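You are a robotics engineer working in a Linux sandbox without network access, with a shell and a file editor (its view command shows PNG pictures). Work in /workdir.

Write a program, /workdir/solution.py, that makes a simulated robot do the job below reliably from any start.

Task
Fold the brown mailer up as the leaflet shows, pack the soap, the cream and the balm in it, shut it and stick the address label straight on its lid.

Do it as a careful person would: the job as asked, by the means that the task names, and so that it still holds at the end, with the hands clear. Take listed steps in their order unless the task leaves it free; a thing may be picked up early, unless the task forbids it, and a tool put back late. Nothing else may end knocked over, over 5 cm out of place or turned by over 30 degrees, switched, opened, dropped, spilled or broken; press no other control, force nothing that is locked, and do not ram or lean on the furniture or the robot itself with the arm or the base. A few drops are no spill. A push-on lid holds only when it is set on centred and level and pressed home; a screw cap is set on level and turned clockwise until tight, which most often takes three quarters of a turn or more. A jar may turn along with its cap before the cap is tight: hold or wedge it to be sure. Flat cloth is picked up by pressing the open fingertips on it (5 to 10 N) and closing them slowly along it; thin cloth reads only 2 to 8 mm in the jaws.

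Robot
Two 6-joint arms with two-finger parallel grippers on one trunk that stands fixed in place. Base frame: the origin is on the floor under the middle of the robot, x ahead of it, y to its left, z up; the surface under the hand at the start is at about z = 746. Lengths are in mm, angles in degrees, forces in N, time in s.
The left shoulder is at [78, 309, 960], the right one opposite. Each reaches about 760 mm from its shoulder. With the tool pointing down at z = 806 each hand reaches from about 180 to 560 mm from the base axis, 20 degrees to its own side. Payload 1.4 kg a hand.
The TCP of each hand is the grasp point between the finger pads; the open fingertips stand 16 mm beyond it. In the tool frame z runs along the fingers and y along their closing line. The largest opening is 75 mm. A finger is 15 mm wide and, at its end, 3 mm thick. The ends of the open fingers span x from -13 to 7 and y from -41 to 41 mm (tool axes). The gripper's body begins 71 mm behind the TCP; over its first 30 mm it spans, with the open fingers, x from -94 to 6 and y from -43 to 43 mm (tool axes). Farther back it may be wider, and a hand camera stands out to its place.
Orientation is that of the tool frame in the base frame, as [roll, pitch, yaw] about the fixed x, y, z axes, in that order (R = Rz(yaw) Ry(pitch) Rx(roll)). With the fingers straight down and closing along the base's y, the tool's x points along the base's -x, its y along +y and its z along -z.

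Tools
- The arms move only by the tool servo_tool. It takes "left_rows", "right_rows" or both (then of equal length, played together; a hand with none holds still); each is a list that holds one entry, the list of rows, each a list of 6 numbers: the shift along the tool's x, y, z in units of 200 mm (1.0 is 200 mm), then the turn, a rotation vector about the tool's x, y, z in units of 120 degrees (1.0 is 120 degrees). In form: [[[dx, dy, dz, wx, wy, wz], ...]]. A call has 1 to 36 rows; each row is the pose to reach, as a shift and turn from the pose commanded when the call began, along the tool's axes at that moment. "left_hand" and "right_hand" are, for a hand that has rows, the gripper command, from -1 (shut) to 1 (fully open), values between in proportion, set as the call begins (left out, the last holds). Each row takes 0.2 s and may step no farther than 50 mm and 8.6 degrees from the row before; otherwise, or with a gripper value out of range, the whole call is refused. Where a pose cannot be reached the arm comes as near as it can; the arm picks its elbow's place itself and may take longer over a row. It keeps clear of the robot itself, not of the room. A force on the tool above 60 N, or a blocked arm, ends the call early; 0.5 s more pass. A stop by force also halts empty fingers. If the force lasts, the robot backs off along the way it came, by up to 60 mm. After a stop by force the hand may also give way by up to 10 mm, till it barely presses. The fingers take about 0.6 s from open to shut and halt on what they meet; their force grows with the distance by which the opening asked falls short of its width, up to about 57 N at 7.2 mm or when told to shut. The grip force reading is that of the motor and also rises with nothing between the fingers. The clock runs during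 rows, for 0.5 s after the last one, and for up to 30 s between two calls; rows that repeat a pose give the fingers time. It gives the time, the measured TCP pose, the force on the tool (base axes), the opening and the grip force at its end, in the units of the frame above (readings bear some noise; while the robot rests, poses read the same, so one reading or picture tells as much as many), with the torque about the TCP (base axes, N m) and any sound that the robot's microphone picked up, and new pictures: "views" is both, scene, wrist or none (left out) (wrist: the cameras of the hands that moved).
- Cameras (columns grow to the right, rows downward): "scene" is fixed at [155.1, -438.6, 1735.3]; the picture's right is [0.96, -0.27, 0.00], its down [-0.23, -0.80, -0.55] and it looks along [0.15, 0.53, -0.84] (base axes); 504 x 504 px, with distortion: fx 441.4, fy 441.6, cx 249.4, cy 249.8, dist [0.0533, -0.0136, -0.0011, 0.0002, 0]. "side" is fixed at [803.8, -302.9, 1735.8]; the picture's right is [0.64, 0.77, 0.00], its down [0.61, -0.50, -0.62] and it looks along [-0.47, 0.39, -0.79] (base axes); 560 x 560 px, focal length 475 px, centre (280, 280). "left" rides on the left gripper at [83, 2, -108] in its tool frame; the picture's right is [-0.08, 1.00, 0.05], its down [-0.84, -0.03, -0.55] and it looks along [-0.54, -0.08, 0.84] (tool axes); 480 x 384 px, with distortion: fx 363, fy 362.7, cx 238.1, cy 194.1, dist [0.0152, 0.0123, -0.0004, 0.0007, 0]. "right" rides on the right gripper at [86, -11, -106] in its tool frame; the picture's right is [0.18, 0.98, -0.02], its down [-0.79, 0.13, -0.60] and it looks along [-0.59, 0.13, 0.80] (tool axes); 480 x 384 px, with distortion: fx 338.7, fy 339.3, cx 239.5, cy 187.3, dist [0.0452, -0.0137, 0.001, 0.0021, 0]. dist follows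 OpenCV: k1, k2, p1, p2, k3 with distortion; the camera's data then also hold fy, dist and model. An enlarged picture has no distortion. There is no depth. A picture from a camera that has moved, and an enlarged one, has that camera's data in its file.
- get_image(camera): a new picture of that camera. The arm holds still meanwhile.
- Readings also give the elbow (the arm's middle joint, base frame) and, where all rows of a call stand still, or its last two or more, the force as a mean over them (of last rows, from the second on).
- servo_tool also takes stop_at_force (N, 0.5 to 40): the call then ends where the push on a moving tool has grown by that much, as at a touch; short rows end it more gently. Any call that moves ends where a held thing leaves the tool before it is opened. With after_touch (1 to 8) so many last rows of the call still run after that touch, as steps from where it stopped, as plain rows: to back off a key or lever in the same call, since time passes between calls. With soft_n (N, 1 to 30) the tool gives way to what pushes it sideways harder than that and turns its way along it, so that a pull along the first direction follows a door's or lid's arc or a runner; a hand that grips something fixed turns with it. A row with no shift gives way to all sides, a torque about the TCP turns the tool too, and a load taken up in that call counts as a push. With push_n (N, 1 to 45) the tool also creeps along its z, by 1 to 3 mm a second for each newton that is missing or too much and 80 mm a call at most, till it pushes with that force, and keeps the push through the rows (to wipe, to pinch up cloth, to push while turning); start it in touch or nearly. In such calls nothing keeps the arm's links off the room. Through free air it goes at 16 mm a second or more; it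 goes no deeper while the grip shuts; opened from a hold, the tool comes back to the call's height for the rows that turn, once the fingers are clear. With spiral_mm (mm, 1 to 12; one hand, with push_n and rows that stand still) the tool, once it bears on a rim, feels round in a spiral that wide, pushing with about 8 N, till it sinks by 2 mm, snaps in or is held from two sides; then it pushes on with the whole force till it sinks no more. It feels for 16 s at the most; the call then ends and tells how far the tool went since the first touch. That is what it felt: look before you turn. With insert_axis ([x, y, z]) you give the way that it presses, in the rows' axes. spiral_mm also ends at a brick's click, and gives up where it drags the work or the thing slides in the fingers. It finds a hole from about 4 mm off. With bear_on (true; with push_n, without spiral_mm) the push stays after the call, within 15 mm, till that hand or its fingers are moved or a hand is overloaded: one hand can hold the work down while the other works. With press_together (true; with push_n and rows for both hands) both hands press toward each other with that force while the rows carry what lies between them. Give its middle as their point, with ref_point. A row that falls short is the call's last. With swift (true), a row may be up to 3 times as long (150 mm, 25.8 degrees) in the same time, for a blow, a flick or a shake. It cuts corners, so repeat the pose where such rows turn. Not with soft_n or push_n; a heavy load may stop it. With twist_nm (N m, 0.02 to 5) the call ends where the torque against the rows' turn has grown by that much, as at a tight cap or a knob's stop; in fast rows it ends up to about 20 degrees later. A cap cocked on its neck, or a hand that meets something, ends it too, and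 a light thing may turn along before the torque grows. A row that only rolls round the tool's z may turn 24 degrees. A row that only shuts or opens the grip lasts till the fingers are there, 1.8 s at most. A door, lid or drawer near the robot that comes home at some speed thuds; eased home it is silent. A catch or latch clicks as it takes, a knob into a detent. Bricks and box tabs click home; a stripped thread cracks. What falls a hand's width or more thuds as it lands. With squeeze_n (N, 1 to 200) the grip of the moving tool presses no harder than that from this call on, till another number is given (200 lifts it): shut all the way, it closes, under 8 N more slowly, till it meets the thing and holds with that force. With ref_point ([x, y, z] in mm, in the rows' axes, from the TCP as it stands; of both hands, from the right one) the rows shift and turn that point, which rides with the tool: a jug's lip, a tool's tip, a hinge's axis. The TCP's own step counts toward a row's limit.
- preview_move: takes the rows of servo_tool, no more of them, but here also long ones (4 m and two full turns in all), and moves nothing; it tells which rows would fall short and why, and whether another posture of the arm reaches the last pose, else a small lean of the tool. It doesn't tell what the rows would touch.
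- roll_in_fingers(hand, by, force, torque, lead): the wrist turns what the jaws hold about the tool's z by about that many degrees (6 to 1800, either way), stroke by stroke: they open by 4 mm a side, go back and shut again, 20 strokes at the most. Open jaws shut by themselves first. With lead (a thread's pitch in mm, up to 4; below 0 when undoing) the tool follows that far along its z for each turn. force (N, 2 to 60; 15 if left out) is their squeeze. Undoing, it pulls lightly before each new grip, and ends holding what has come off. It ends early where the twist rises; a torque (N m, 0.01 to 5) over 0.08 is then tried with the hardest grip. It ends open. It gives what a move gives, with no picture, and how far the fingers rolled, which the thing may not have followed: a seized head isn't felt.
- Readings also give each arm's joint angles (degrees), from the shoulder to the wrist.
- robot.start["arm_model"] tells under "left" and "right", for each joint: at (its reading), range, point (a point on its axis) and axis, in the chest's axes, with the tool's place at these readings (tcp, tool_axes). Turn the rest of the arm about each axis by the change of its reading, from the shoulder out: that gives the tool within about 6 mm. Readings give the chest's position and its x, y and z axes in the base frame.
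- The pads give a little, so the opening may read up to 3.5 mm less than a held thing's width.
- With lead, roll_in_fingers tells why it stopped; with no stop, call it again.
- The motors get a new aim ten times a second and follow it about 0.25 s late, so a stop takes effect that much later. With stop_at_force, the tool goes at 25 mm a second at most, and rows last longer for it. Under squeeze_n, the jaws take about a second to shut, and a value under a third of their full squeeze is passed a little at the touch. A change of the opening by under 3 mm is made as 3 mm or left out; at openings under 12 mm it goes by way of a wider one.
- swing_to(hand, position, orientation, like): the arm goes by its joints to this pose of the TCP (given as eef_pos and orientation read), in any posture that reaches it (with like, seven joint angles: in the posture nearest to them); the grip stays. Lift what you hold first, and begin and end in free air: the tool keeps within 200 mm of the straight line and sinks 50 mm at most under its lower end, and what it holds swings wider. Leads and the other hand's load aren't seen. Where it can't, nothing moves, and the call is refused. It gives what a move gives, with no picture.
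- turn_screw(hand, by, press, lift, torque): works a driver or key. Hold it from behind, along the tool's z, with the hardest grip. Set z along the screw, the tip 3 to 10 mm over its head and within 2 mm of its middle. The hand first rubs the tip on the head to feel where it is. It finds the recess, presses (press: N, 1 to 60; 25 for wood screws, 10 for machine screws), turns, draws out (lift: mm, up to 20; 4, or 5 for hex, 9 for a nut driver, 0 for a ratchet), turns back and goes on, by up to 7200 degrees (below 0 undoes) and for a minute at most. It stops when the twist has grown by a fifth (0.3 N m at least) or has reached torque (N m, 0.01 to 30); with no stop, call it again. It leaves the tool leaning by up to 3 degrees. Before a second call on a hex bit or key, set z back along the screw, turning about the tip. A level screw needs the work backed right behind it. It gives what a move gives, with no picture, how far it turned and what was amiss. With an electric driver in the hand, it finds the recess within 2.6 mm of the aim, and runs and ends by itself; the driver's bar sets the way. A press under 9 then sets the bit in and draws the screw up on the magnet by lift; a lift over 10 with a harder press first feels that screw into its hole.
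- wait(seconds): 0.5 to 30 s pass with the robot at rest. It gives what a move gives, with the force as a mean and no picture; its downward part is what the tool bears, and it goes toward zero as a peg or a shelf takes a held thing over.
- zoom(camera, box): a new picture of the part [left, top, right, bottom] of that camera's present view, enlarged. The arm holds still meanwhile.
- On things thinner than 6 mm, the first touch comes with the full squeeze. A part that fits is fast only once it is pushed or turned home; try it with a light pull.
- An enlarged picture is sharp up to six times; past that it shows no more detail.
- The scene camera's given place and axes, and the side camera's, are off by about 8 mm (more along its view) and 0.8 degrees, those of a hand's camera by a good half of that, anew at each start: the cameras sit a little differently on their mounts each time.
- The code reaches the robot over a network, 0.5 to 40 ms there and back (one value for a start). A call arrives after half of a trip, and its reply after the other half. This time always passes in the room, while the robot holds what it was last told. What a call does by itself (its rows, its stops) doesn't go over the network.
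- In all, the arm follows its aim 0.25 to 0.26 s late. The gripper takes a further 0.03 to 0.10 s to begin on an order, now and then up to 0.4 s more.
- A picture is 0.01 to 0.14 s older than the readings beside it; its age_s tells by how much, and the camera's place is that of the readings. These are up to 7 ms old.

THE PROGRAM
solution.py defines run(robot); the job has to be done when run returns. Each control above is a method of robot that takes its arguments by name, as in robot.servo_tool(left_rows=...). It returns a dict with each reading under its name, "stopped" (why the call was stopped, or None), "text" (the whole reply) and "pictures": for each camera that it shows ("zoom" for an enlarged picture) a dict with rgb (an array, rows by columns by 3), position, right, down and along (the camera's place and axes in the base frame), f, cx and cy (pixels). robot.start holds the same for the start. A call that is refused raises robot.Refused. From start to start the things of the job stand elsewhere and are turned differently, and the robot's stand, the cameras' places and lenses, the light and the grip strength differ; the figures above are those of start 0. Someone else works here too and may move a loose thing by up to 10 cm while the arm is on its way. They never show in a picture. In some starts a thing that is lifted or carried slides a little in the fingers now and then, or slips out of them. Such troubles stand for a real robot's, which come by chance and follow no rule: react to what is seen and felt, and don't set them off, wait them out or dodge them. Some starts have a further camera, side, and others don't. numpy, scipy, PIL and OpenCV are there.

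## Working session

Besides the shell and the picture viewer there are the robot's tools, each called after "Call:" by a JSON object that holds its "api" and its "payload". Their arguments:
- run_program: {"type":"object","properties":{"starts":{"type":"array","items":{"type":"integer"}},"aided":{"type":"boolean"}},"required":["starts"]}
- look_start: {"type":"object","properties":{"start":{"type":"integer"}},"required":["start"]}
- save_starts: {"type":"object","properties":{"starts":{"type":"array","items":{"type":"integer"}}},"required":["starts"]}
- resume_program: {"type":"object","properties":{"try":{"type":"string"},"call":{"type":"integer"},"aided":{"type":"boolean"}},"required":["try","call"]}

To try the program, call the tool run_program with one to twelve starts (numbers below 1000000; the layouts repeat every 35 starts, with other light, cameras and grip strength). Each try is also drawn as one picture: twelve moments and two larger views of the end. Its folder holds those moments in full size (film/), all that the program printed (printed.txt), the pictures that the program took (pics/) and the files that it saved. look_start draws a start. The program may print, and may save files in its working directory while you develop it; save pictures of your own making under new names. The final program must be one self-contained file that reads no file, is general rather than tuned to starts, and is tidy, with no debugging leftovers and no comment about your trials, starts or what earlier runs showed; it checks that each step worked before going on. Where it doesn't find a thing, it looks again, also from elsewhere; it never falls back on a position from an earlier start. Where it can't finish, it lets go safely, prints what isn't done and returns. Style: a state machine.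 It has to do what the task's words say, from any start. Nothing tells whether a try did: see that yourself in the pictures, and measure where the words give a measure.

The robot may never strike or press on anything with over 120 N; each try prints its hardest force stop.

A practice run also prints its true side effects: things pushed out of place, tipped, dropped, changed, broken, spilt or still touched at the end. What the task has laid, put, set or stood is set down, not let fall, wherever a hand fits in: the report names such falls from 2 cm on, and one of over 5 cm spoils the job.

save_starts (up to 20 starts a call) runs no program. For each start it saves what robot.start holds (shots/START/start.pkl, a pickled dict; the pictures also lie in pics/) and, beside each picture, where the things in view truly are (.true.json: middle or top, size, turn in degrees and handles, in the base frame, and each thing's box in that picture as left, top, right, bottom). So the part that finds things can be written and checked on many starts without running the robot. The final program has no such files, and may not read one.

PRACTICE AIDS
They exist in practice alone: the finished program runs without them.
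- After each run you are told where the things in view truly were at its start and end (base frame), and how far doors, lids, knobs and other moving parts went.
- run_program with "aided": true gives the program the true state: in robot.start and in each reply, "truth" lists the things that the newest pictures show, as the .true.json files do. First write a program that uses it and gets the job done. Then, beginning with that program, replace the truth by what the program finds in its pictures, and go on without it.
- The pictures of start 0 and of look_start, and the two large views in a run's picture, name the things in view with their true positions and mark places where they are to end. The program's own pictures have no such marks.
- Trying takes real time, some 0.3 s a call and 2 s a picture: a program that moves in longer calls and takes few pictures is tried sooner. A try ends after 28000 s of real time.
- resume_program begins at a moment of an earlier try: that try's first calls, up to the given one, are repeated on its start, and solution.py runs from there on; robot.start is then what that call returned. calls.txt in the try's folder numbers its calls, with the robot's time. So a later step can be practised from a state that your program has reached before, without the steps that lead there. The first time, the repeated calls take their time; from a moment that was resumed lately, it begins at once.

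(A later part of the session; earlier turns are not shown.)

```bash
cd /workdir && cat src/j_pack.py src/k_lid.py src/m_label.py
```

```text
from i_sides import *  # DEV


# ---------------------------------------------------------------- the goods

GENTLE = 10
# Each lies across the box: how far back, and how the hand is rolled to clear the walls and the lid.
BERTHS = {"cream": (14, -8), "balm": (-18, -1), "soap": (-4, -6)}


class Packer(SideFolder):

    def pick(self, name):
        """Take a carton across its width. Returns the hand's lean and the fingertips' height above its foot."""
        hand, arm = "left", self.arms["left"]
        carton = self.obstacles.pop(name)
        width, height = 2 * carton.half[1], 8
        opening = min(width + 18, 75)

        def at(flip, lean, roll):
            axes = rot(EX, roll) @ rot(EY, lean) @ leaning(0, 0, 0)
            return carton.place @ placed(0, 0, flip) @ tip_pose((0, 0, height - carton.half[2]), axes)

        options = [(abs(b - 20) / 60 + abs(r) / 15, (f, b, r))
                   for f in (0, 180) for b in range(5, 51, 5) for r in range(-24, 25, 6)]
        pick = self.choose(hand, options, [(at, self.angles, opening)])
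        pose = at(*pick)
        above = self.within_reach(hand, shifted(pose @ frame(p=(0, 0, -25)), 15 * EZ))
        self.obstacles[name] = carton
        self.go(hand, above, opening, [pose], 40)
        self.rig.grip(hand, 0, 7, squeeze_n=GENTLE)
        st(self, "gripped " + name, hand); note(lab(name))  # TRACE
        if abs(arm.opening - width) > 8:
            raise Failure(f"the {name} is not in the fingers")
        del self.obstacles[name]
        reach = carton.half[0] - carton.half[1]
        arm.load = [(*p, np.hypot(*carton.half[1:]) + 3)
                    for p in apply(inv(pose) @ carton.place, np.linspace(-reach * EX, reach * EX, 4))]
        self.rig.line(hand, [above], 60)
        return pick[1], height

    def pack(self, name, floor):
        hand, arm = "left", self.arms["left"]
        lean, height = self.pick(name)
        u, roll = BERTHS[name]
        pose = self.place @ placed(u, 0, 90) @ tip_pose((0, 0, floor + height), rot(EX, roll) @ rot(EY, lean) @ leaning(0, 0, 0))
        above = shifted(pose, (HEIGHT + 30 - floor) * (EZ + math.tan(math.radians(roll)) * self.place[:3, 0]))
        self.go(hand, above)
        st(self, "above", hand); note(lab(name))  # TRACE
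        self.shove(hand, [shifted(pose, 10 * EZ), pose, pose, pose], [-k * EZ for k in (0, 0, 2, 2)], 50)
        st(self, "down", hand); note(lab(name))  # TRACE
        arm.load = []
        self.rig.grip(hand, arm.opening + 7, 3, squeeze_n=200)
        self.rig.line(hand, [above], 80)
        st(self, "out", hand); note(lab(name))  # TRACE
from j_pack import *  # DEV


# ---------------------------------------------------------------- the lid

SPRING = 0.64


class Closer(Packer):

    def on_wing(self, hand, lean, angle):
        s = SIGN[hand]
        rim = self.rim(hand + " wing", (LID_AT + 66, s * (WING_AT + 26)), 0, self.shape({hand + " wing": angle}))
        return fork(rim, s, THICK, 90, -s * lean)

    def take_wing(self, hand, lean, angle):
        pose = self.on_wing(hand, lean, angle)
        self.go(hand, pose @ frame(p=(0, 0, -50)), 32, [pose])
        self.rig.grip(hand, 0)
        st(self, "wing gripped", hand)  # TRACE
        if not 1 < self.arms[hand].opening < 5:
            raise Failure("the wing is not in the fingers")

    def turn_wing(self, hand):
        """Grip the wing and turn it, so that its crease gives and the lid's does not."""
        wing = hand + " wing"
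        now = self.angles.get(wing, 0.0)
        lean, end = self.choose(
            hand, [(abs(b - 45) / 100 + (150 - e) / 50, (b, e)) for b in range(35, 61, 5) for e in range(90, 151, 5)],
            [(lambda b, e, k=k: self.on_wing(hand, b, now + k * (e - now)), self.angles, 30 if k < 1 else THICK)
             for k in (0, 0.6, 1)], skip=[wing])
        rest = SPRING * (end - 11)
        self.take_wing(hand, lean, now)
        self.rig.line(hand, [self.on_wing(hand, lean, a) for a in np.linspace(now, end, 22)])
        st(self, "wing turned", hand)  # TRACE
        self.rig.call("wait", seconds=3)
        self.rig.line(hand, [self.on_wing(hand, lean, a) for a in np.linspace(end, rest, 10)])
        self.rig.grip(hand, 26, 2)
        self.rig.line(hand, [self.arms[hand].goal @ frame(p=(0, 0, -50))])
        st(self, "wing free", hand)  # TRACE
        self.angles[wing] = rest - 6

    def pinch_wing(self, hand, end=155):
        """One finger pushes the wing on round and pinches it toward the other, which backs the lid."""
        s, opening, inward = SIGN[hand], 38, 30
        crease = self.rim("lid", (LID_AT + 58, s * WING_AT), s * 90)

        def at(lean, out, opening=opening):
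            return fork(crease, s, opening, 90, s * lean, out, -2 * (opening > 30))

        lean, = self.choose(hand, [(abs(b - 28) / 60, (b,)) for b in range(12, 37, 4)],
                            [(lambda b, k=k: at(b, k), self.angles, opening) for k in (45, -inward)], skip=[hand + " wing"])
        self.go(hand, at(lean, 50), opening, [at(lean, 18)])
        steps = (0, -15, -inward)
        self.guide(hand, [at(lean, k) for k in steps], [2.2 * crease[:3, :3] @ unit(vec(0, -opening, k)) for k in steps])
        narrow = inward * math.tan(math.radians(180 - end)) + THICK
        self.shove(hand, [at(lean, -inward, narrow)] * 3, [-3 * crease[:3, 1]] * 3, 40, narrow)
        st(self, "wing pinched", hand)  # TRACE
        self.rig.call("wait", seconds=4)
        self.shove(hand, [at(lean, -inward), at(lean, 30)], [np.zeros(3)] * 2, 70, opening)
        st(self, "wing free", hand)  # TRACE
        self.angles[hand + " wing"] = 88

    def break_tuck(self, hand):
        """Grip the tuck and turn it square, so that its crease gives and the lid's does not."""
        s = SIGN[hand]

        def at(lean, v, angle):
            rim = self.rim("tuck", (TUCK_AT + 30, s * v), 0, self.shape({"tuck": angle, "lid": min(0, 22 - 0.4 * angle)}))
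            return fork(rim, s, THICK, 90, -s * lean)

        now = self.angles.get("tuck", 0.0)
        *pick, end = self.choose(
            hand, [(abs(b - 50) / 200 + (100 - e) / 40, (b, v, e))
                   for b in range(20, 76, 5) for v in (15, 35, 55) for e in range(70, 101, 5)],
            [(lambda b, v, e, k=k: at(b, v, now + k * (e - now)), self.angles, 26 if k < 1 else THICK) for k in (0, 0.6, 1)],
            skip=["tuck"])
        rest = SPRING * (end - 11)
        self.go(hand, at(*pick, now) @ frame(p=(0, 0, -60)), 30, [at(*pick, now)])
        self.rig.grip(hand, 0)
        st(self, "tuck gripped", hand)  # TRACE
        self.rig.line(hand, [at(*pick, a) for a in np.linspace(now, end, 14)], 50)
        st(self, "tuck turned", hand)  # TRACE
        self.rig.call("wait", seconds=3)
        self.rig.line(hand, [at(*pick, a) for a in np.linspace(end, rest, 7)], 50)
        self.rig.grip(hand, 26, 2)
        self.rig.line(hand, [at(*pick, rest) @ frame(p=(0, 0, -60))])
        st(self, "tuck free", hand)  # TRACE
        self.angles["tuck"] = rest

    def shut_lid(self, hand):
        """Two fingertips take the corner between lid and tuck, which curls the tuck in, and swing it into the box.

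        The tuck is bent no more than it must be: its spring against the front wall keeps the lid down.
        """
        s, mate, arm, opening = SIGN[hand], other(hand), self.arms[hand], 47
        ahead = self.place[:3, 0]

        def corner(lid):
            return self.rim("lid", (TUCK_AT, 0), 0, self.shape({"lid": lid}))

        def at(lean, tuck, lid, off=0.0):
            tilt = min(92 + lid, 112)
            along = min(47, (opening * math.sin(math.radians(tilt)) - 2) / math.sin(math.radians(tuck)))
            tip = polar(along, tuck) + polar(MID + off, tuck - 90) + (0, MID) + polar(opening, -tilt)
            tip += polar(6.2 * math.sin(math.radians(lean)), 90 - tilt)
            return fork(corner(lid), s, opening, tilt, -s * lean, *tip)

        start = (self.angles["tuck"], self.angles.get("lid", 0.0), 14)
        lean, = self.choose(hand, [(b / 150, (b,)) for b in range(0, 51, 5)],
                            [(lambda b, k=k: at(b, *k), self.shape({"tuck": k[0], "lid": k[1]}), opening)
                             for k in (start, (110, 66))], False, ["tuck", "lid", "front"])
        self.go(hand, at(lean, *start), opening)
        self.guide(hand, [at(lean, a, 5) for a in (55, 66, 76)], [-0.4 * ahead - 1.8 * EZ, -2.2 * EZ, -2.6 * EZ])
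        del self.holds[mate]
        self.rig.grip(mate, 20, 2)
        out = shifted(self.arms[mate].goal, 32 * EZ - 10 * ahead)
        self.rig.line(mate, [out, shifted(out, 10 * EZ - 60 * s * self.place[:3, 1])])
        self.angles.update(tuck=76, lid=5)
        clear, backstop = self.plan(mate, [self.behind("back", (106, -s * v), {}, off) for v, off in ((30, 12), (0, 0))])
        self.go(mate, clear, 0, [backstop], 40)
        origin, extra = self.place, np.zeros(3)

        def on_lid(lid, tilt):
            inward = 32 + 6.2 * math.sin(math.radians(lean)) * -math.sin(math.radians(tilt))
            return fork(corner(lid), s, opening, tilt, -s * lean, -inward, 6.2 * math.sin(math.radians(lean)) * math.cos(math.radians(tilt)))

        def swing(pose, tuck, lid, on_tuck):
            shape = self.shape({"tuck": tuck, "lid": lid})
            on_face = (220 - on_tuck * (47 + 108 * math.cos(math.radians(tuck)))) / 80
            push = on_tuck * self.panel("tuck", shape)[:3, 2] + on_face * self.panel("lid", shape)[:3, 2] + extra
            path = through(arm.goal, [pose()], 40)
            pushes = np.linspace(arm.push, push, len(path) + 1)[1:]
            self.rig.play({hand: path, mate: [backstop]}, None,
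                          {hand: pushes, mate: [-0.7 * max(p @ ahead, 0) * ahead for p in pushes]})
            self.place = shifted(origin, ((self.arms[mate].tip - apply(backstop, TIP)) @ ahead) * ahead)
            st(self, f"swing {tuck} {lid} {extra} {gap(origin, self.place)[0]:.1f}", hand)  # TRACE
            return np.clip(extra + 0.6 * arm.lag(pose()), -3.5, 3.5)

        for tuck, lid in ((88, 7), (97, 10), (100, 16), (100, 24), (101, 32), (105, 40), (110, 47), (113, 53), (113, 58), (113, 63)):
            extra = swing(lambda: at(lean, tuck, lid), tuck, lid, 4.2)
        for lid, tilt, on_tuck in ((67, 116, 3), (71, 126, 1), (76, 140, 0), (83, 158, 0)):
            extra = swing(lambda: on_lid(lid, tilt), 100, lid, on_tuck)
        for lid, tilt, force in ((91, 172, 6), (93, 172, 12)):
            self.shove(hand, [on_lid(lid, tilt)] * 2, [-force * EZ] * 2, 40)
            st(self, "pressed", hand); note(self.rig.heard, tr("lid", "tuck flap"))  # TRACE
        self.angles.update({"lid": 90, "tuck": 90, "left wing": 90, "right wing": 90})
        self.rig.line(mate, [clear])
        self.rig.call("wait", seconds=15)
        self.lift_off(hand, 70)
        st(self, "off", hand); note(tr("lid", "tuck flap"))  # TRACE
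from k_lid import *  # DEV


# ---------------------------------------------------------------- the label

DROOP = 14.0


class Labeller(Closer):

    def at_feeder(self, way, lean, tilt, opening, out, up):
        """Tool pose with the lower fingertip so far beyond and above the label's free end."""
        return fork(self.label.place @ placed(-self.label.half[0], 0, 90), way, opening, tilt, lean, out, up)

    def at_lid(self, way, lean, tilt, out, up, opening=0.0, place=None):
        """Tool pose with the lower fingertip so far before and above the place of the label's far end."""
        place = self.place if place is None else place
        return fork(place @ placed(self.label.half[0], 0, 90, HEIGHT + 2), way, opening, tilt, lean, out, up)

    def plan_label(self):
        """A grip that is within reach at the feeder and over the lid, and the turn of the box that it takes."""
        grips = [(w, b) for w in (1, -1) for b in range(-50, 51, 10)]
        tilts, turns = np.arange(40, 71, 5), (0, 15, 30, 45)

        def best_tilt(*stages):
            strain = np.max([self.strain("right", [at(*g, t) for g in grips for t in tilts], self.angles, 28, PANELS, False)
                             for at in stages], 0).reshape(len(grips), -1)
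            cost = strain ** 2 + 5 * (strain > 0.9) + np.abs(tilts - 60) / 40
            return cost.min(1), tilts[cost.argmin(1)]

        take, take_tilts = best_tilt(*(lambda *g, k=k: self.at_feeder(*g, 28, *k) for k in ((10, -11), (-45, 90))))
        lays = [best_tilt(*(lambda *g, k=k: self.at_lid(*g, *k, 0, self.place @ placed(0, 0, turn))
                            for k in ((75, 90), (97, 18), (124, 20)))) for turn in turns]
        cost = np.array([take + lay + 0.8 * (turn > 0) + turn / 100 for (lay, _), turn in zip(lays, turns)])
        i, j = np.unravel_index(cost.argmin(), cost.shape)
        note("label plan", grips[j], take_tilts[j], lays[i][1][j], turns[i], cost.min())  # TRACE
        if cost.min() > 8:
            raise Failure("the label is out of the right hand's reach")
        return grips[j], take_tilts[j], lays[i][1][j], turns[i]

    def take_label(self, grip, tilt):
        """Lift the free end on the lower finger, pinch it and peel the label off. Returns its length beyond the fingers."""
        hand, opening = "right", 28
        self.go(hand, self.at_feeder(*grip, tilt, opening, 10, -11), opening,
                [self.at_feeder(*grip, tilt, opening, *k) for k in ((-8, -11), (-9, 3))], 40)
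        self.rig.grip(hand, 0, 4)
        st(self, "label pinched", hand)  # TRACE
        tip = vec(-9, 3) + polar(opening / 2, 180 - tilt)
        self.rig.line(hand, [self.at_feeder(*grip, tilt, 0, *(tip + k)) for k in ((-29, 71), (-35, 110))], 40)
        return 2 * self.label.half[0] + tip[0] + 0.2 * tip[1]

    def lay_label(self, grip, tilt, length):
        """Set the far end on the lid's back edge and lower the rest along the lid."""
        slope = 90 - tilt + DROOP * math.cos(math.radians(100 - tilt))
        touch = polar(length, slope) + (1, 0)
        above = self.at_lid(*grip, tilt, *(touch + (0, 40)))
        sheet = [(self.label.half[0] - k * touch[0], v, HEIGHT + 42 + k * touch[1]) for k in (0, 0.5, 1) for v in (-32, 0, 32)]
        self.arms["right"].load = [(*p, 14) for p in apply(inv(above) @ self.place, sheet)]
        self.go("right", above)
        self.arms["right"].load = []
        st(self, "over lid", "right"); note(lab())  # TRACE
        self.rig.line("right", [self.at_lid(*grip, tilt, *k) for k in (touch + (0, 8), touch - (0, 6))], 25)
        st(self, "touched", "right"); note(lab())  # TRACE
        self.rig.line("right", [self.at_lid(*grip, tilt, *k) for k in ((length - 9, 34), (length - 3, 18))], 30)
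        st(self, "laid", "right"); note(lab())  # TRACE

    def on_top(self, u, v):
        return self.behind("lid", (LID_AT + DEPTH - u, v), {})

    def dab(self, places):
        """Press the label on with both left fingertips, at each of these places along it."""
        opening = 46
        stops = [self.on_top(u, 0) for u in places]
        turns = np.array([leaning(h, t, s) for h in range(0, 181, 30) for t in range(0, 36, 7) for s in (0, 160, 180, 200)])
        poses = self.plan("left", stops, opening=opening, turns=turns)
        self.go("left", shifted(poses[0], 25 * EZ), opening)
        for pose in poses:
            self.shove("left", [shifted(self.arms["left"].goal, 5 * EZ), shifted(pose, 7 * EZ)] + [pose] * 3,
                       [-k * EZ for k in (0, 0, 0, 5, 9)], 50)

    def stick_label(self):
        grip, take_tilt, lay_tilt, turn = self.plan_label()
        if turn:
            self.slide({h: (0, 75 * s, HEIGHT) for h, s in SIGN.items()}, [self.place @ placed(0, 0, turn)])
            self.park("left")
            true_look(self)  # TRACE
        length = self.take_label(grip, take_tilt)
        self.lay_label(grip, lay_tilt, length)
        shots(self, apply(self.place, (0, 0, 60)))  # TRACE
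        pin, = self.plan("left", [self.on_top(44, 14)], lambda t: 2 * t[:, 2, 2] + t[:, 0, 0] / 2)
        self.go("left", shifted(pin, 20 * EZ), 0, [pin], 40)
        self.rig.press("left", -7 * EZ)
        self.rig.play({"right": [self.at_lid(*grip, lay_tilt, length - 3, 17, w) for w in (8, 20, 20)]}, {"right": 20})
        self.rig.line("right", [self.at_lid(*grip, lay_tilt, length + out, up, 20) for out, up in ((10, 14), (28, 14))], 25)
        st(self, "released", "right"); note(lab()); shots(self, apply(self.place, (0, 0, 60)))  # TRACE
        self.park("right")
        self.lift_off("left")
        self.dab(np.linspace(48, -48, 8))
        self.lift_off("left")
        self.park("left")
```

```bash
cd /workdir && cat src/z_dev.py tools/build.py tools/mock.py tools/scan.py tools/one.py tools/bm tools/n tools/nn; cat exp/e20.py exp/e21.py
```

```text
# ---------------------------------------------------------------- development only
import pickle, base64, zlib, time, traceback
np.set_printoptions(precision=1, suppress=True, linewidth=250)
DEV = dict(calls=0, log=[], notes=[], truth=None, clock=0)
def note(*a):
    DEV['notes'].append('[%d %.0fs] ' % (DEV['calls'], DEV['clock']) + ' '.join('%.2f' % x if isinstance(x, float) else str(x) for x in a))
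def trace(rig, tool, args, reply):
    DEV['calls'] += 1
    DEV['clock'] = reply.get('clock', DEV['clock'])
    if 'truth' in reply: DEV['truth'] = reply['truth']
    odd = {k: v for k, v in reply.items() if v and not any(w in k for w in ('text', 'clock', 'stops so', 'stopped in', '_eef', '_orient', 'force', '_torque', '_grip', 'joint', 'elbow', 'chest', 'truth', 'pictures'))}
    if odd and tool not in ('zoom',): note('!!', odd)
    job = DEV.get('job')
    DEV['log'].append(dict(n=DEV['calls'], tool=tool, reply=reply, pose={h: a.pose for h, a in rig.arms.items()}, goal={h: a.goal for h, a in rig.arms.items()},
        aim={h: a.aim for h, a in rig.arms.items()}, eye={h: a.eye() for h, a in rig.arms.items()}, q={h: (a.q, a.slack, a.opening) for h, a in rig.arms.items()}, fixed={c: v.pose for c, v in rig.fixed.items()},
        place=getattr(job, 'place', None), angles=dict(getattr(job, 'angles', {})), wall=time.time()))
def tr(*names):
    out = []
    for t in DEV['truth'] or []:
        n = t['name'].replace('brown mailer ', '').replace(' wall', '').replace('left ', 'L').replace('right ', 'R')
        if 'now' in t and 'mailer' in t['name'] and (abs(t['now'] - DEV.setdefault('last', {}).get(n, 0)) > 1.5 or n in names):
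            out.append('%s=%.0f' % (n, t['now'])); DEV['last'][n] = t['now']
        if n == 'brown mailer':
            b = 'box%s yaw%.0f tilt%s' % ([int(v) for v in t['centre']], t['yaw'] + 90, t['tilt'])
            if b != DEV.get('lastbox'): out.append(b)
            DEV['lastbox'] = b
    return 'TRUE ' + ' '.join(sorted(out))
def lean_of(p):
    z = -p[:3, 2]; heading = math.degrees(math.atan2(z[1], z[0])); tilt = math.degrees(math.acos(np.clip(z[2], -1, 1)))
    x = rot(rot(EZ, heading) @ EY, -tilt) @ p[:3, 0]
    return '%.0f/%.0f/%.0f' % (heading, tilt, math.degrees(math.atan2(x[1], x[0])))
def true_angles():
    return {t['name'][13:].replace(' wall', '').replace('lid wing', 'wing').replace('tuck flap', 'tuck').replace('lid tuck', 'tuck'): t['now'] for t in DEV['truth'] or [] if 'now' in t and 'mailer' in t['name']}
def true_place(job):
    for t in DEV['truth'] or []:
        if t['name'] == 'brown mailer': return placed(371, -33, 0) @ inv(placed(376, -38, -1)) @ placed(*t['centre'][:2], t['yaw'] + 90)
def st(job, tag, h, spot=TIP):
    a = job.arms[h]; m = inv(job.place)
    note(tag, h[0], 'at', apply(m @ a.pose, spot), 'err', apply(m @ a.pose, spot) - apply(m @ a.goal, spot), 'F', a.force, 'w', a.opening, tr())
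def _freeze(o):
    if isinstance(o, View):
        return ('@View', {k: (v.shape if k == 'rgb' else v) for k, v in o.__dict__.items() if k not in ('layers', 'free')})
    if isinstance(o, Block): return ('@@', *o)
    if isinstance(o, dict): return {k: _freeze(v) for k, v in o.items()}
    if isinstance(o, (list, tuple)): return type(o)(_freeze(v) for v in o)
    if globals().get(type(o).__name__) is type(o) and hasattr(o, '__dict__'):
        return ('@' + type(o).__name__, {k: _freeze(v) for k, v in o.__dict__.items() if k != 'robot'})
    return o
def _thaw(o):
    if isinstance(o, tuple) and len(o) == 3 and isinstance(o[0], str) and o[0] == '@@': return Block(*o[1:])
    if isinstance(o, tuple) and len(o) == 2 and isinstance(o[0], str) and o[0][0] == '@':
        c = globals()[o[0][1:]]; x = c.__new__(c); x.__dict__.update({k: _thaw(v) for k, v in o[1].items()})
        if c is View: x.rgb = np.zeros(x.rgb, np.uint8)
        return x
    if isinstance(o, dict): return {k: _thaw(v) for k, v in o.items()}
    if isinstance(o, (list, tuple)): return type(o)(_thaw(v) for v in o)
    return o
def checkpoint(job, name):
    pickle.dump((DEV['calls'], _freeze(job.__dict__)), open('ck_%d.pkl' % DEV['calls'], 'wb'))
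    note('== CHECKPOINT', name, tr())
def revive(cls, robot):
    if not CHECKPOINT:
        job = cls(robot)
    else:
        DEV['calls'], d = pickle.loads(zlib.decompress(base64.b64decode(CHECKPOINT)))
        job = cls.__new__(cls); job.__dict__.update(_thaw(d)); job.rig.robot = robot; job.arms = job.rig.arms
    DEV['job'] = job
    for a in job.arms.values(): a.__dict__.setdefault('push', np.zeros(3)); a.__dict__.setdefault('load', [])
    job.__dict__.setdefault('holds', {})
    return job
def snap(job, size=190, cams=('scene', 'side'), at=(30, 0, 40)):
    for c in cams:
        if c in job.rig.fixed: job.rig.close_up(c, apply(job.place, np.array(at) + size * np.r_[np.eye(3)[:2], -np.eye(3)[:2]]))
def run(robot):
    t = time.time()
    import signal
    def bark(*a): raise RuntimeError('watchdog')
    signal.signal(signal.SIGVTALRM, bark); signal.setitimer(signal.ITIMER_VIRTUAL, 120 if "MOCK" in globals() else 900, 5)
    signal.signal(signal.SIGALRM, bark); signal.setitimer(signal.ITIMER_REAL, 3600, 5)
    try:
        main(robot)
    except Exception:
        note(" | ".join(l.strip() for l in traceback.format_exc().split("\n") if l.strip(" ~^") and "File" not in l)[-420:])
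    note('wall %.0f cpu %.0f' % (time.time() - t, time.process_time()))
    open('notes.txt', 'w').write('\n'.join(DEV['notes']) + '\n')
    pickle.dump(DEV['log'], open('log.pkl', 'wb'))
def true_obstacles(job, n=31):
    T = {'goods': ((484, 365, -88), (55, 130, 26)), 'feeder': ((399, -394, -81), (60, 59, 76)), 'leaflet': ((740, -40, 0), (50, 200, 200))}
    job.obstacles = {k: (placed(*p), vec(*h)) for k, (p, h) in T.items()}
def true_look(job):
    seen = {}
    for c in (*job.rig.fixed, *HANDS):
        job.rig.picture(c) if c in HANDS else job.rig.close_up(c, apply(job.place, cut_edges(job.angles)[0] * 1.15))
        seen.update(true_angles())
    if DEV['truth'] is None: return
    DEV['log'][-1]['look'] = (dict(job.angles), seen, true_place(job))
    job.angles.update(seen)
    t = [t for t in DEV['truth'] if t['name'] == 'brown mailer'][0]
    job.angles['bottom'] = t['tilt']
    if t['tilt'] < 3:
        p = true_place(job); d = gap(job.place, p)
        if np.abs(d[:2]).max() > 1.4 or abs(d[5]) > 1.2: job.place = p
        note('look', d[[0, 1, 5]], tr())
def draw(job, poses=None, angles=None, openings=None, name='/workdir/view/d.png', k=1.0):
    out = []; m = inv(job.place); angles = job.angles if angles is None else angles
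    for ax in (np.array([[0, -1, 0], [-1, 0, 0]]), np.array([[0, -1, 0], [0, 0, -1]]), np.array([[-1, 0, 0], [0, 0, -1]])):
        im = np.full((420, 460, 3), 255, np.uint8); c = vec(230, 210 if ax[1, 0] else 390)
        P = lambda p: np.round(k * np.asarray(p) @ ax.T + c).astype(np.int32)
        for h, col in zip(HANDS, ((0, 0, 220), (220, 90, 0))):
            a = job.arms[h]; ce, ra, _ = body_spheres(a, (poses or {}).get(h, a.goal), (openings or {}).get(h, a.opening))
            for p, r in zip(P(apply(m, ce)), ra): cv2.circle(im, tuple(map(int, p)), max(1, int(k * r)), col, 1)
        for n, t in folded(angles).items(): cv2.polylines(im, [P(apply(t, np.c_[PANELS[n].outline, np.full(len(PANELS[n].outline), MID)]))], True, (0, 90, 0), 2)
        for pl, half in job.boxes():
            cv2.polylines(im, [cv2.convexHull(P(apply(m @ pl, np.array([(x, y, z) for x in (1, -1) for y in (1, -1) for z in (1, -1)]) * half)))], True, (120, 120, 120), 1)
        out.append(im)
    cv2.imwrite(name, np.hstack(out))
def why(job, hand, pose, angles, opening=0.0, skip=()):
    arm = job.arms[hand]; q = arm.posture(pose)[0]; c, r, m = body_spheres(arm, pose, opening)
    t = job.arms[other(hand)]; tc, tr_, _ = body_spheres(t, t.goal, t.opening); big = r > 3
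    card = {n: (card_distance(c[big], job.place, angles, [k for k in PANELS if k != n]) - r[big]).min() for n in PANELS if n not in skip}
    n = min(card, key=card.get)
    box = [int((box_distance(c, *b) - r).min()) for b in job.boxes()]
    return 'q%s margin %.0f plate %.0f table %.0f mate %.0f %s %.0f boxes %s' % (q.round().astype(int), m, plate_gap(arm, q, opening), (c[big, 2] - r[big]).min(), sphere_gap(c, r, tc, tr_), n, card[n], box)
W = lambda: placed(371, -33, 0) @ inv(placed(376, -38, -1))
def thing(name):
    for t in DEV['truth'] or []:
        if t['name'] == name: return t
def lab(name='address label'): return ' '.join(str(v) for k, v in (thing(name) or {}).items() if k not in ('name', 'box', 'size'))
def shots(job, p, size=90):
    for c in job.rig.fixed: job.rig.close_up(c, p + size * np.r_[np.eye(3), -np.eye(3)])
"""build.py exp/NAME.py [checkpoint.pkl] -> solution.py (development build)"""
import sys,glob,base64,zlib
parts=[open(f).read() for f in sorted(glob.glob('/workdir/src/[a-z]_*.py'))]
s='\n'.join(l for p in parts for l in p.split('\n') if not l.endswith('# DEV'))
ck=base64.b64encode(zlib.compress(open(sys.argv[2],'rb').read())).decode() if len(sys.argv)>2 else ''
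s+='\nCHECKPOINT = %r\n'%ck+open(sys.argv[1]).read()
compile(s,'solution.py','exec')
open('/workdir/solution.py','w').write(s)
"""dry run of solution.py with an ideal fake robot (no physics); pictures are those of the start"""
import sys,pickle,os,numpy as np
from scipy.spatial.transform import Rotation
g={'__name__':'sol'}; exec(compile(open('/workdir/solution.py').read(),'solution.py','exec'),g)
def width():
    f=sys._getframe()
    while f:
        n=f.f_code.co_name
        if n in('take_side','roll_flap'): return 8.6
        if n=='pick': return f.f_locals.get('width',30)
        f=f.f_back
    return 2
class R:
    Refused=RuntimeError
    def __init__(s,n):
        s.start=pickle.load(open(f'/workdir/shots/{n}/start.pkl','rb')); s.r={k:v for k,v in s.start.items() if k not in('pictures','arm_model')}; s.r['pictures']={}; s.first=True
    def servo_tool(s,**k):
        job=g['DEV']['job']; n=0
        for h,a in job.arms.items():
            if s.first: s.r[h+'_grip_width']=a.opening
            if h+'_rows' in k:
                rows=np.array(k[h+'_rows'][0]); n=len(rows); assert n<=36
                rows=np.r_[np.zeros((1,6)),rows]; m=3 if k.get('swift') else 1
                assert np.linalg.norm(np.diff(rows[:,:3],axis=0),axis=1).max()*200<=50*m,'step'
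                Q=Rotation.from_rotvec(rows[:,3:]*120,degrees=True); assert np.degrees((Q[:-1].inv()*Q[1:]).magnitude().max())<=8.6*m,'turn'
            T=a.chain.links(a.wanted)[0]; s.r[h+'_eef_pos']=list(T[:3,3]); s.r[h+'_orientation']=list(Rotation.from_matrix(T[:3,:3]).as_euler('xyz',degrees=True))
            s.r[h+'_joint angles']=list(np.insert(a.wanted,2,0))
            if h+'_hand' in k: s.r[h+'_grip_width']=max(width(),37.5*(k[h+'_hand']+1))
        s.first=False; s.r['clock']+=.2*n+.55
        return dict(s.r)
    def preview_move(s,**k): print('p',end='',flush=True); return dict(text='')
    def wait(s,seconds): return dict(s.r)
    def get_image(s,camera): return dict(stopped=None,pictures={camera:s.start['pictures'][camera]})
    def zoom(s,camera,box): return dict(stopped=None,pictures={'zoom':s.start['pictures'][camera]})
os.makedirs('/tmp/mock',exist_ok=True); os.chdir('/tmp/mock')
g['MOCK']=True; g['Bench'].calibrate=lambda s,h:None
g['run'](R(int(sys.argv[1]) if len(sys.argv)>1 else 0)); print(open('notes.txt').read())
"""kinematic feasibility of each stage over box places: worst strain per step"""
import sys,pickle,os,glob,re,numpy as np
from multiprocessing import Pool
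os.environ['OMP_NUM_THREADS']='1'
src='\n'.join(l for f in sorted(glob.glob('/workdir/src/[a-z]_*.py')) for l in open(f).read().split('\n') if not l.endswith('# DEV'))
g={'__name__':'sol','CHECKPOINT':''}; exec(compile(src,'all.py','exec'),g); open('/tmp/all.py','w').write(src)
m=open('/workdir/tools/mock.py').read(); from scipy.spatial.transform import Rotation
exec(m[m.index('def width'):m.index('os.makedirs')])
globals().update({k:v for k,v in g.items() if k not in('__name__',)})
def fresh(n=31,cls='Labeller'):
    DEV['notes'].clear(); DEV['log'].clear(); job=revive(g[cls],R(n)); job.park(*HANDS); return job
EARS=lambda s,a:{f'{s} {w} ear':a for w in('front','back')}
SIDE=lambda s:{f'{s} {p}':90 for p in('outer','top','inner','front ear','back ear')}
TRAY={'front':90,'back':90,**SIDE('left'),**SIDE('right')}
ST={'A':({},"tip_up();raise_back();hold_flap();set_back();set_front();fold_ear('left','back');fold_ear('left','front')"),
'L':({'front':88,'back':76,**EARS('left',95),**EARS('right',-14)},"take_front('right',[{'back':88}]);square_back('left');raise_flap('left');roll_flap('left')"),
'B':({'front':90,'back':90,**SIDE('left'),**EARS('right',-14)},"take_side('left');fold_ear('right','back');fold_ear('right','front');raise_flap('right');roll_flap('right')"),
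'D':(TRAY,"take_side('right');turn_wing('left');pinch_wing('left');take_side('left');release('right');turn_wing('right');pinch_wing('right');break_tuck('right');shut_lid('right')")}
def worst(notes):
    w=0
    for l in notes:
        k=l.split()[2:3]
        if k in(['choose'],['plan']): w=max([w]+[float(v) for v in re.findall(r'\[([^\[\]]*)\]\s*$',l)[0].split()])
        if k in(['hold'],): w=max(w,float(l.split()[-1]))
    return w
def one(a):
    st_,xyz=a; job=fresh(); job.place=placed(*xyz); job.angles=dict(ST[st_][0]); out=[]
    for c in ST[st_][1].split(';'):
        DEV['notes'].clear()
        try: eval('job.'+c); out.append('%d'%min(9,int(worst(DEV['notes'])*10)) if worst(DEV['notes'])<1 else '#')
        except Failure as e: out.append('X' if 'room' in str(e) else 'W' if 'way' in str(e) else 'R'); break
    return ''.join(out).ljust(ST[st_][1].count(';')+1)
if __name__=='__main__':
    xs,ys,yaws=[eval(a) for a in sys.argv[2:5]]
    with Pool(2) as P:
      for s_ in sys.argv[1]:
        for yaw in yaws:
            r=P.map(one,[(s_,(x,y,yaw)) for x in xs for y in ys],1); print(s_,'yaw',yaw,'y',ys)
            for i,x in enumerate(xs): print(' ',x,' '.join(r[i*len(ys):(i+1)*len(ys)]),flush=True)
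from scan import *
import traceback
for a in sys.argv[1:]:
    s_,xyz=a[0],eval(a[1:]); job=fresh(); job.place=placed(*xyz); job.angles=dict(ST[s_][0]); print('==',a)
    try:
        for c in ST[s_][1].split(';'): note('#',c); eval('job.'+c)
    except Failure as e: note(e,[f.name+':'+f.line[:70] for f in traceback.extract_tb(e.__traceback__)[2:-1]] if 0 else [f.name+':'+src.split('\n')[f.lineno-1].strip()[:60] for f in traceback.extract_tb(e.__traceback__)[2:4]])
    print('\n'.join(' '.join(l.split()[2:])[:260] for l in DEV['notes'] if ' at [' not in l and len(l.split())>3))
#!/bin/sh
# build + mock: tools/bm exp runs/../ck.pkl [start]
cd /workdir; python3 tools/build.py exp/$1.py ${2:+runs/$2} && timeout 200 python3 tools/mock.py ${3:-31} | cut -c1-440 | grep -v " at \[\|^ *[~^]*$" | tail -${4:-14}
#!/bin/sh
cd /workdir; grep -v "^ *[~^]*$" $(tools/last)/notes.txt | sed 's/TRUE //; s/  */ /g' | cut -c1-${1:-230}
#!/bin/sh
cd /workdir; tools/n | grep -v "plan \|search\|choose\|s\] $" | sed 's/ F \[[^]]*\]//' | cut -c1-${1:-200}; date
def main(robot):
    job=revive(Labeller,robot); rig=job.rig; true_obstacles(job); rig.heard=''; true_look(job)
    del job.obstacles['goods']
    for n,p,h in (('soap',(579,367,-118,15),(39,22.5,9)),('cream',(484,358,49,15.5),(52,16,9.5)),('balm',(420,368,-140,15.5),(37.5,11.5,9.5))): job.obstacles[n]=Block(W()@placed(*p),vec(*h))
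    P=W()@placed(374,-398,9,75); job.label=Block(P,vec(57,38,0))
    job.obstacles['feeder']=(P@frame(p=(30,0,-40)),vec(56,58,36)); job.obstacles['cloth']=(placed(400,-700,0),vec(400,230,72))
    job.take_side('right'); job.carry('right',placed(390,-30,40)); job.let_go('right'); job.park('right'); true_look(job)
    for n,z in (('cream',3),('balm',3),('soap',22)): job.pack(n,z); rig.picture('left')
    job.park('left'); shots(job,apply(job.place,(0,0,40)))
    true_look(job); job.take_side('right'); job.carry('right',placed(390,-30,0)); true_look(job); note(lab('soap'),lab('cream'),lab('balm'))
    checkpoint(job,'packed')
    job.turn_wing('left'); true_look(job); job.pinch_wing('left'); true_look(job); checkpoint(job,'left wing')
    job.take_side('left'); job.let_go('right'); true_look(job)
    job.turn_wing('right'); true_look(job); job.pinch_wing('right'); true_look(job); checkpoint(job,'wings')
    job.break_tuck('right'); true_look(job); checkpoint(job,'tuck')
    job.shut_lid('right'); job.angles.update(lid=90,tuck=90); true_look(job); job.park('left'); checkpoint(job,'shut')
    if job.angles['lid']>85: job.stick_label(); true_look(job); note(lab(),lab('brown mailer'),tr('lid'))
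def main(robot):
    job=revive(Labeller,robot); rig=job.rig
    job.park(*HANDS)
    if not job.find_blank(): note('NO BLANK'); return
    x,y=job.place[:2,3]
    job.obstacles={'r':Block(placed(400,y-530,0),vec(400,300,80)),'l':Block(placed(400,y+530,0),vec(400,300,30)),'b':Block(placed(x+400,y,0),vec(110,400,230))}
    for h in HANDS:
        job.calibrate(h); s=SIGN[h]
        for p,way,d in (((420,s*420,0),(-.2,0,1),430),((330,s*420,0),(0,0,1),400),((520,s*400,0),(-.4,0,1),400),((x+300,y,0),(-1,s*.3,1.2),450)):
            try: job.go(h,job.lookout(h,vec(*p),vec(*way),d)); rig.picture(h)
            except Failure as e: note(e)
        job.park(h)
    for c in rig.fixed:
        rig.picture(c)
        for s in (1,-1): rig.close_up(c,vec(430,s*410,30)+200*np.r_[np.eye(3)[:2],-np.eye(3)[:2]])
    checkpoint(job,'surveyed')
```

```bash
cd /workdir && python3 - <<'E'
import re
s=open('tools/mock.py').read()
s=s.replace("        s.first=False; s.r['clock']+=.2*n+.55\n        return dict(s.r)","        s.first=False; s.r['clock']+=.2*n+.55\n        return dict(s.r,**({'sound':'click, click'} if k.get('squeeze_n')==200 else {}))")
open('tools/mock.py','w').write(s)
E
cat tools/layouts.py | head -40; cd tools; time OMP_NUM_THREADS=1 python3 scan.py A "(360,400,440)" "(-40,0,50,100,150)" "(10,20,30)"
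```

```text
from dev import *
def things(n):
    T={}
    for f in glob.glob(f'/workdir/shots/{n}/pics/*.true.json'):
        for t in json.load(open(f))['things']: T[t['name']]=t
    return T
if __name__=='__main__':
  ims=[]
  for n in range(35):
    T=things(n); k=.2
    im=np.full((int(720*k),int(1400*k),3),255,np.uint8)
    def px(p): p=np.array(p); return np.round(np.c_[(700-p[:,1])*k,(820-p[:,0])*k]*16).astype(np.int32)
    m=T['brown mailer']; M=placed(*m['centre'][:2],m['yaw']+90)
    for nme,p in PANELS.items(): cv2.fillPoly(im,[px(apply(M,np.c_[p.outline,0*p.outline[:,0]]))],(200,150,90) if nme!='bottom' else (150,100,50),cv2.LINE_AA,4)
    for nme,c in (('order board',(180,180,120)),('soap',(0,160,0)),('cream',(0,0,255)),('balm',(255,120,0)),('label feeder',(60,60,60)),('address label',(200,200,255))):
        if nme in T:
            t=T[nme]; P=placed(*t['centre'][:2],t['yaw']); a,b=np.array(t['size'][:2])/2
            cv2.fillPoly(im,[px(apply(P,[(a,b,0),(-a,b,0),(-a,-b,0),(a,-b,0)]))],c,cv2.LINE_AA,4)
    for nme,t in T.items():
        if 'drawer' in nme:
            h=np.array(t['handles'][0])-np.array(t['axis'])*t['now']; d=np.cross(t['axis'],EZ)
            cv2.polylines(im,[px([h-900*d,h+900*d])],False,(255,0,0),1,cv2.LINE_AA,4)
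        if 'corners' in t: cv2.polylines(im,[px(t['corners'])],True,(200,0,200),1,cv2.LINE_AA,4)
    cv2.polylines(im,[px([(172,422),(172,-422)])],False,(0,0,0),1,cv2.LINE_AA,4)
    cv2.drawMarker(im,tuple(int(v) for v in px([(350,0)])[0]//16),(0,0,0),cv2.MARKER_CROSS,6)
    cv2.putText(im,'%d: %d %d %d'%(n,*m['centre'][:2],m['yaw']+90),(3,12),0,.4,(0,0,0),1); im[-1]=0; im[:,-1]=0
    ims.append(im)
  sheet(ims,5,'/workdir/view/a.png')
A yaw 10 y (-40, 0, 50, 100, 150)
  360 9R      9707545 9#08445 9R      R      
  400 #708045 #708044 X       X       9X     
  440 0709044 0729044 2R      2X      1X     
A yaw 20 y (-40, 0, 50, 100, 150)
  360 9605647 9806649 9R      9R      9R     
  400 9626546 9826547 9R      9R      9R     
  440 #627046 #W      #728045 X       X      
A yaw 30 y (-40, 0, 50, 100, 150)
  360 X       X       X       X       X      
  400 9723347 9723347 9826348 9R      9R     
  440 9626047 9626047 9726047 9R      9828045
real	1m52.466s
user	3m16.047s
sys	0m4.781s
```

```bash
cd /workdir/tools && python3 layouts.py && python3 - <<'E'
from layouts import *
for n in range(35):
    T=things(n); m=T['brown mailer']; out='%2d blank %4d %4d %4d |'%(n,*m['centre'][:2],wrap(m['yaw']+90))
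    for k in ('order board','label feeder'):
        t=T.get(k)
        if t:
            P=placed(*t['centre'][:2],t['yaw']); a,b=np.array(t['size'][:2])/2; c=apply(P,[(a,b,0),(-a,b,0),(-a,-b,0),(a,-b,0)])
            out+=' %4d %4d %4d edge %4d |'%(*t['centre'][:2],t['yaw'],c[:,1].min() if 'board' in k else c[:,1].max())
    print(out)
E
```

```text
 0 blank  387   97   10 |  351  542  -92 edge  458 |  370 -275  -88 edge -212 |
 1 blank  385   10  -20 |  483  401  -32 edge  244 |  356 -374 -123 edge -291 |
 2 blank  380 -148   -7 |
 3 blank  370  119   16 |
 4 blank  452    7   25 |  529  434   61 edge  299 |  415 -360  -80 edge -290 |
 5 blank  454  -28  -28 |  548  399   30 edge  250 |  497 -378  -99 edge -309 |
 6 blank  447    0    8 |
 7 blank  338  -87    8 |
 8 blank  409  -53  -57 |  455  339   25 edge  181 |
 9 blank  346 -138  -13 |
10 blank  422   -1  -22 |  419  405  -60 edge  275 |  507 -325 -103 edge -253 |
11 blank  422  157  -29 |  461  479  114 edge  357 |  379 -322  -90 edge -262 |
12 blank  456  -34   21 |  555  323   10 edge  182 |  532 -423  -80 edge -353 |
13 blank  460  -99  -61 |  463  399   -7 edge  262 |  441 -412  -75 edge -338 |
14 blank  425 -149   13 |  452  346  132 edge  196 |
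15 blank  475   45   18 |
16 blank  314   -2   12 |  304  416 -104 edge  307 |  442 -330  -89 edge -268 |
17 blank  466  -68  -39 |  481  339   -3 edge  207 |  426 -450  -75 edge -376 |
18 blank  459   63  -29 |
19 blank  391    2  -53 |
20 blank  331   84  -37 |
21 blank  341  -44   17 |
22 blank  307  145    5 |
23 blank  470  108    5 |  499  490 -110 edge  376 |
24 blank  357 -119   44 |
25 blank  366  105   12 |  376  524   -6 edge  373 |  428 -273  -72 edge -197 |
26 blank  393   29    9 |  486  464  -57 edge  321 |  425 -296  -86 edge -232 |
27 blank  423  -87    4 |  424  346   98 edge  252 |  452 -410 -107 edge -335 |
28 blank  464   63  -17 |  500  546  143 edge  388 |  486 -252  -47 edge -167 |
29 blank  416 -151   -9 |  429 -498  -93 edge -434 |
30 blank  391   29  -21 |  410  437    5 edge  301 |  410 -334 -105 edge -260 |
31 blank  376  -38   -1 |  484  379  -88 edge  296 |  399 -394  -81 edge -325 |
32 blank  474   44  -53 |  522  429  103 edge  319 |  500 -446 -126 edge -362 |
33 blank  455   82   15 |  511 -326  -74 edge -252 |
34 blank  398   51   -3 |  459  514  -29 edge  351 |  411 -266  -69 edge -188 |
```

View /workdir/view/a.png

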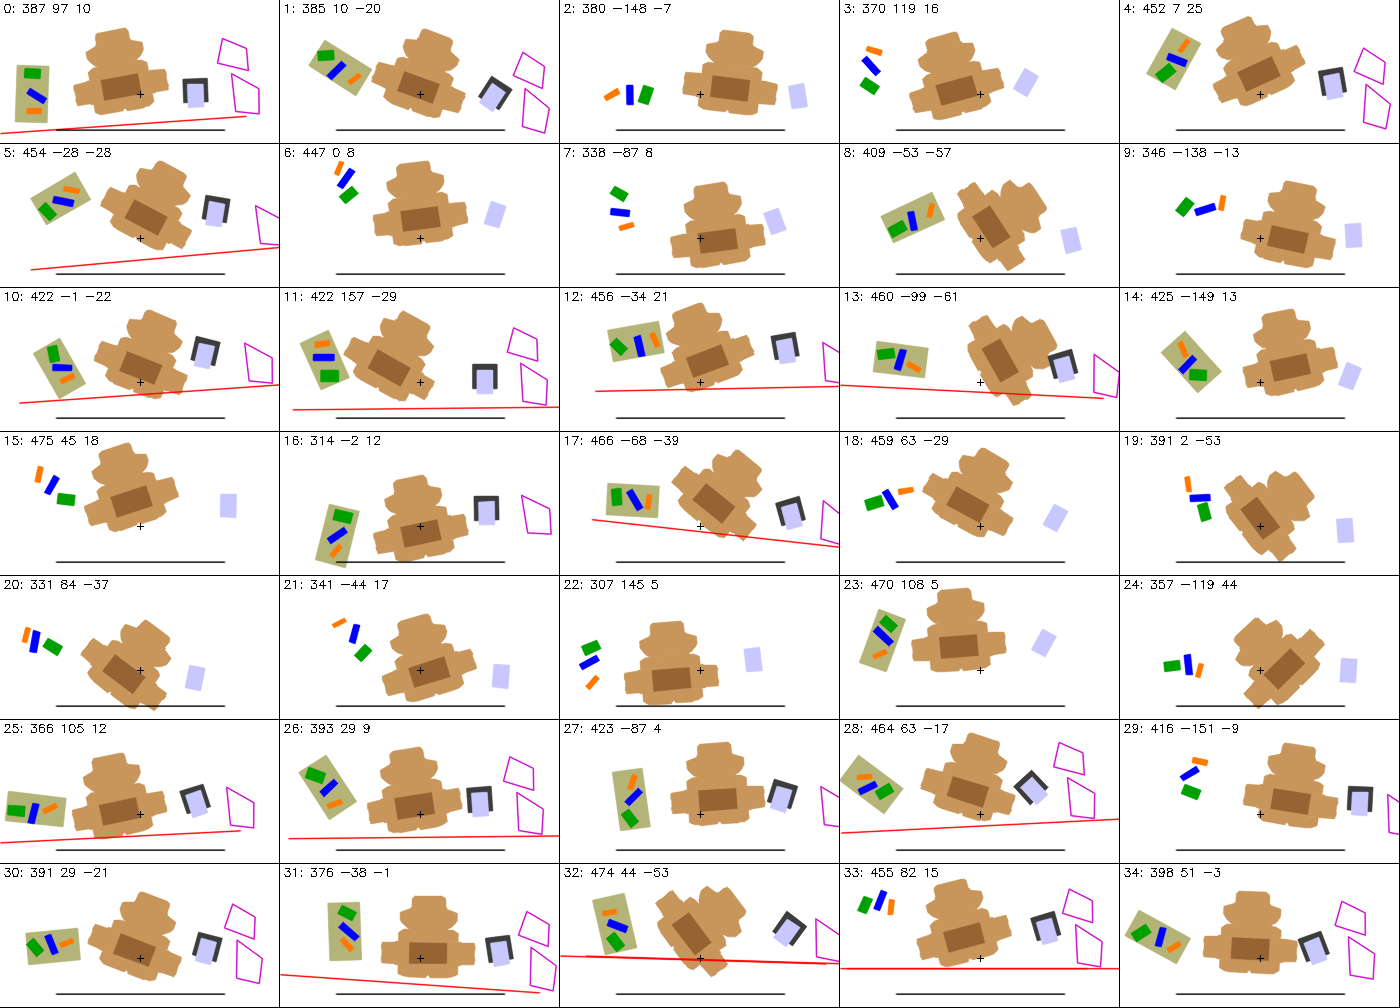

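```bash
cd /workdir/tools && OMP_NUM_THREADS=1 python3 one.py A371,-33,0 A400,75,20 A440,75,20 2>&1 | cut -c1-250; python3 - <<'E'
from dev import *
s=pickle.load(open('/workdir/shots/31/start.pkl','rb')); c=Chain(s,'left'); print(c.low,c.high)
E
```

```text
== A371,-33,0
# tip_up()
choose left (40, 20) [0.1 0. 0. 0.2]
hold right -90/22/162 0.00
hold right -90/22/-90 0.00
# raise_back()
plan left ['90/88/-162', '81/77/-162', '81/77/-162', '74/66/-162', '74/66/-162'] [0.8 0.7 0.6 0.4 0.4]
hold right -115/44/-72 0.00
# hold_flap()
hold right -40/20/140 0.00
# set_back()
plan left ['81/77/-162', '74/66/-162', '69/55/-162', '65/44/-162', '64/33/-162', '60/22/-162', '60/11/-162'] [0.9 0.6 0.4 0.3 0.2 0.2 0.2]
# set_front()
choose left (-1, 14, 0) [0.1 0. 0. ]
search left 3 [[12. 12. 12. 12. 12. 12.] [12. 12. 12. 12. 12. 12.]]
# fold_ear('left','back')
plan left ['74/66/144', '74/66/144', '74/66/144', '87/66/162', '99/66/180', '112/66/-162', '112/66/-162', '124/66/-144', '124/66/-144'] [0.2 0.3 0.3 0.2 0.2 0.2 0.3 0.3 0.4]
search left 5 [[12. 12. 12. 12. 12. 12. ] [-2.2 12. 2.5 12. 12. 12. ]]
# fold_ear('left','front')
plan left ['127/33/-108', '127/33/-108', '131/44/-108', '131/44/-108', '115/44/-126', '98/44/-144', '98/44/-144', '98/44/-144', '98/44/-144'] [0.3 0.4 0.3 0.2 0.2 0.2 0.3 0.4 0.4]
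== A400,75,20
# tip_up()
choose left (90, 30) [0.5 0. 0. 0.9]
q[ 36 -14 150 22 118 51] margin 25 plate 5 table 100 mate 408 bottom 38 boxes [3]
hold right -90/22/162 0.00
hold right -115/44/-126 0.00
# raise_back()
plan left ['90/88/-162', '81/77/-162', '81/77/-162', '70/77/-162', '70/77/-162'] [0.8 0.7 0.6 0.4 0.4]
hold right -147/44/162 0.23
# hold_flap()
hold right -110/30/70 0.28
# set_back()
plan left ['74/66/-144', '62/66/-144', '55/55/-144', '65/44/-144', '64/33/-144', '60/22/-144', '60/11/-144'] [0.8 0.5 0.3 0.3 0.3 0.2 0.2]
# set_front()
choose left (-1, 20, 0) [0. 0. 0.]
search left 4 [[12. 12. 12. 12. 12. 12.] [12. 12. 12. 12. 12. 12.]]
# fold_ear('left','back')
plan left ['69/55/162', '69/55/162', '69/55/162', '69/55/162', '83/55/180', '97/55/-162', '111/55/-144', '125/55/-126', '125/55/-126'] [0. 0.4 0.3 0.2 0.2 0.2 0.3 0.3 0.3]
search left 5 [[12. 12. 12. 12. 12. 12. ] [ 0.1 12. 7.1 12. 12. 12. ]]
# fold_ear('left','front')
plan left ['120/22/-126', '106/33/-108', '106/33/-108', '106/33/-108', '106/33/-126', '98/44/-144', '98/44/-144', '98/44/-144', '98/44/-144'] [0.3 0.5 0.4 0.3 0.3 0.2 0.3 0.4 0.4]
== A440,75,20
# tip_up()
choose left (80, 30) [0.8 0. 0. 4. ]
q[ 24 -13 151 9 106 32] margin 24 plate 3 table 99 mate 448 bottom 38 boxes [2]
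the left hand has no room for its move ['tip_up:roll, lean = self.choose(', 'choose:raise Failure(f"the {hand} hand has no room for its move")']
[-148.  -88.    2.  -88.    2. -118.] [173. 118. 175.  88. 178. 118.]
```

```bash
cd /workdir && python3 - <<'E'
s=open('src/h_walls.py').read()
old=s[s.index('        stops = [self.behind("lid", (138, 78), {"left wing": 40})]'):s.index('        self.hold("right", -15, 25, 26')]
new='''        stops = [self.behind("lid", (138, v), {"left wing": w}, off) for v, w, off in ((150, 0, 16), (114, 10, 16), (78, 40, 4))]
        stops += [self.behind("lid", (150, 78), {"bottom": 0, "back": a, "left wing": w})
                  for a, w in ((44, 40), (62, 20), (80, 0), (98, 0))]
        outside, under, *poses = self.plan("left", stops, mate=False)
        self.go("left", outside, 0, [under, shifted(poses[0], -6 * EZ), poses[0]])
'''
s=s.replace(old,new).replace('[-2.5 * s.normal for s in stops[1:]], 35)','[-2.5 * s.normal for s in stops[3:]], 35)')
s=s.replace('for b in range(-10, 31, 10)],\n            [(lambda r, b, a=a','for b in range(-10, 51, 10)],\n            [(lambda r, b, a=a')
open('src/h_walls.py','w').write(s)
s=open('tools/scan.py').read()
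s=s.replace("'L':(","'a':({},'tip_up();raise_back();hold_flap();set_back()'),\n'L':(")
open('tools/scan.py','w').write(s)
E
cd tools; time OMP_NUM_THREADS=1 python3 scan.py a "(380,415,450)" "(-100,-40,0,40,80)" "(0,8,16,24)"
```

```text
a yaw 0 y (-100, -40, 0, 40, 80)
  380 0709 2709 3809 0X   2X  
  415 2709 0809 0X   0X   1X  
  450 1709 0909 0X   1X   0X  
a yaw 8 y (-100, -40, 0, 40, 80)
  380 #507 #708 #708 9708 R   
  415 2706 1708 1708 4719 4X  
  450 3727 3729 1729 0#2# 1X  
a yaw 16 y (-100, -40, 0, 40, 80)
  380 4506 4506 5506 8707 9708
  415 7526 9517 #507 #728 #728
  450 1527 2727 4738 4728 4729
a yaw 24 y (-100, -40, 0, 40, 80)
  380 2524 2525 2526 2526 3526
  415 2525 2526 3526 4536 7627
  450 4526 4526 7526 #537 #728
real	1m13.412s
user	2m16.565s
sys	0m3.882s
```

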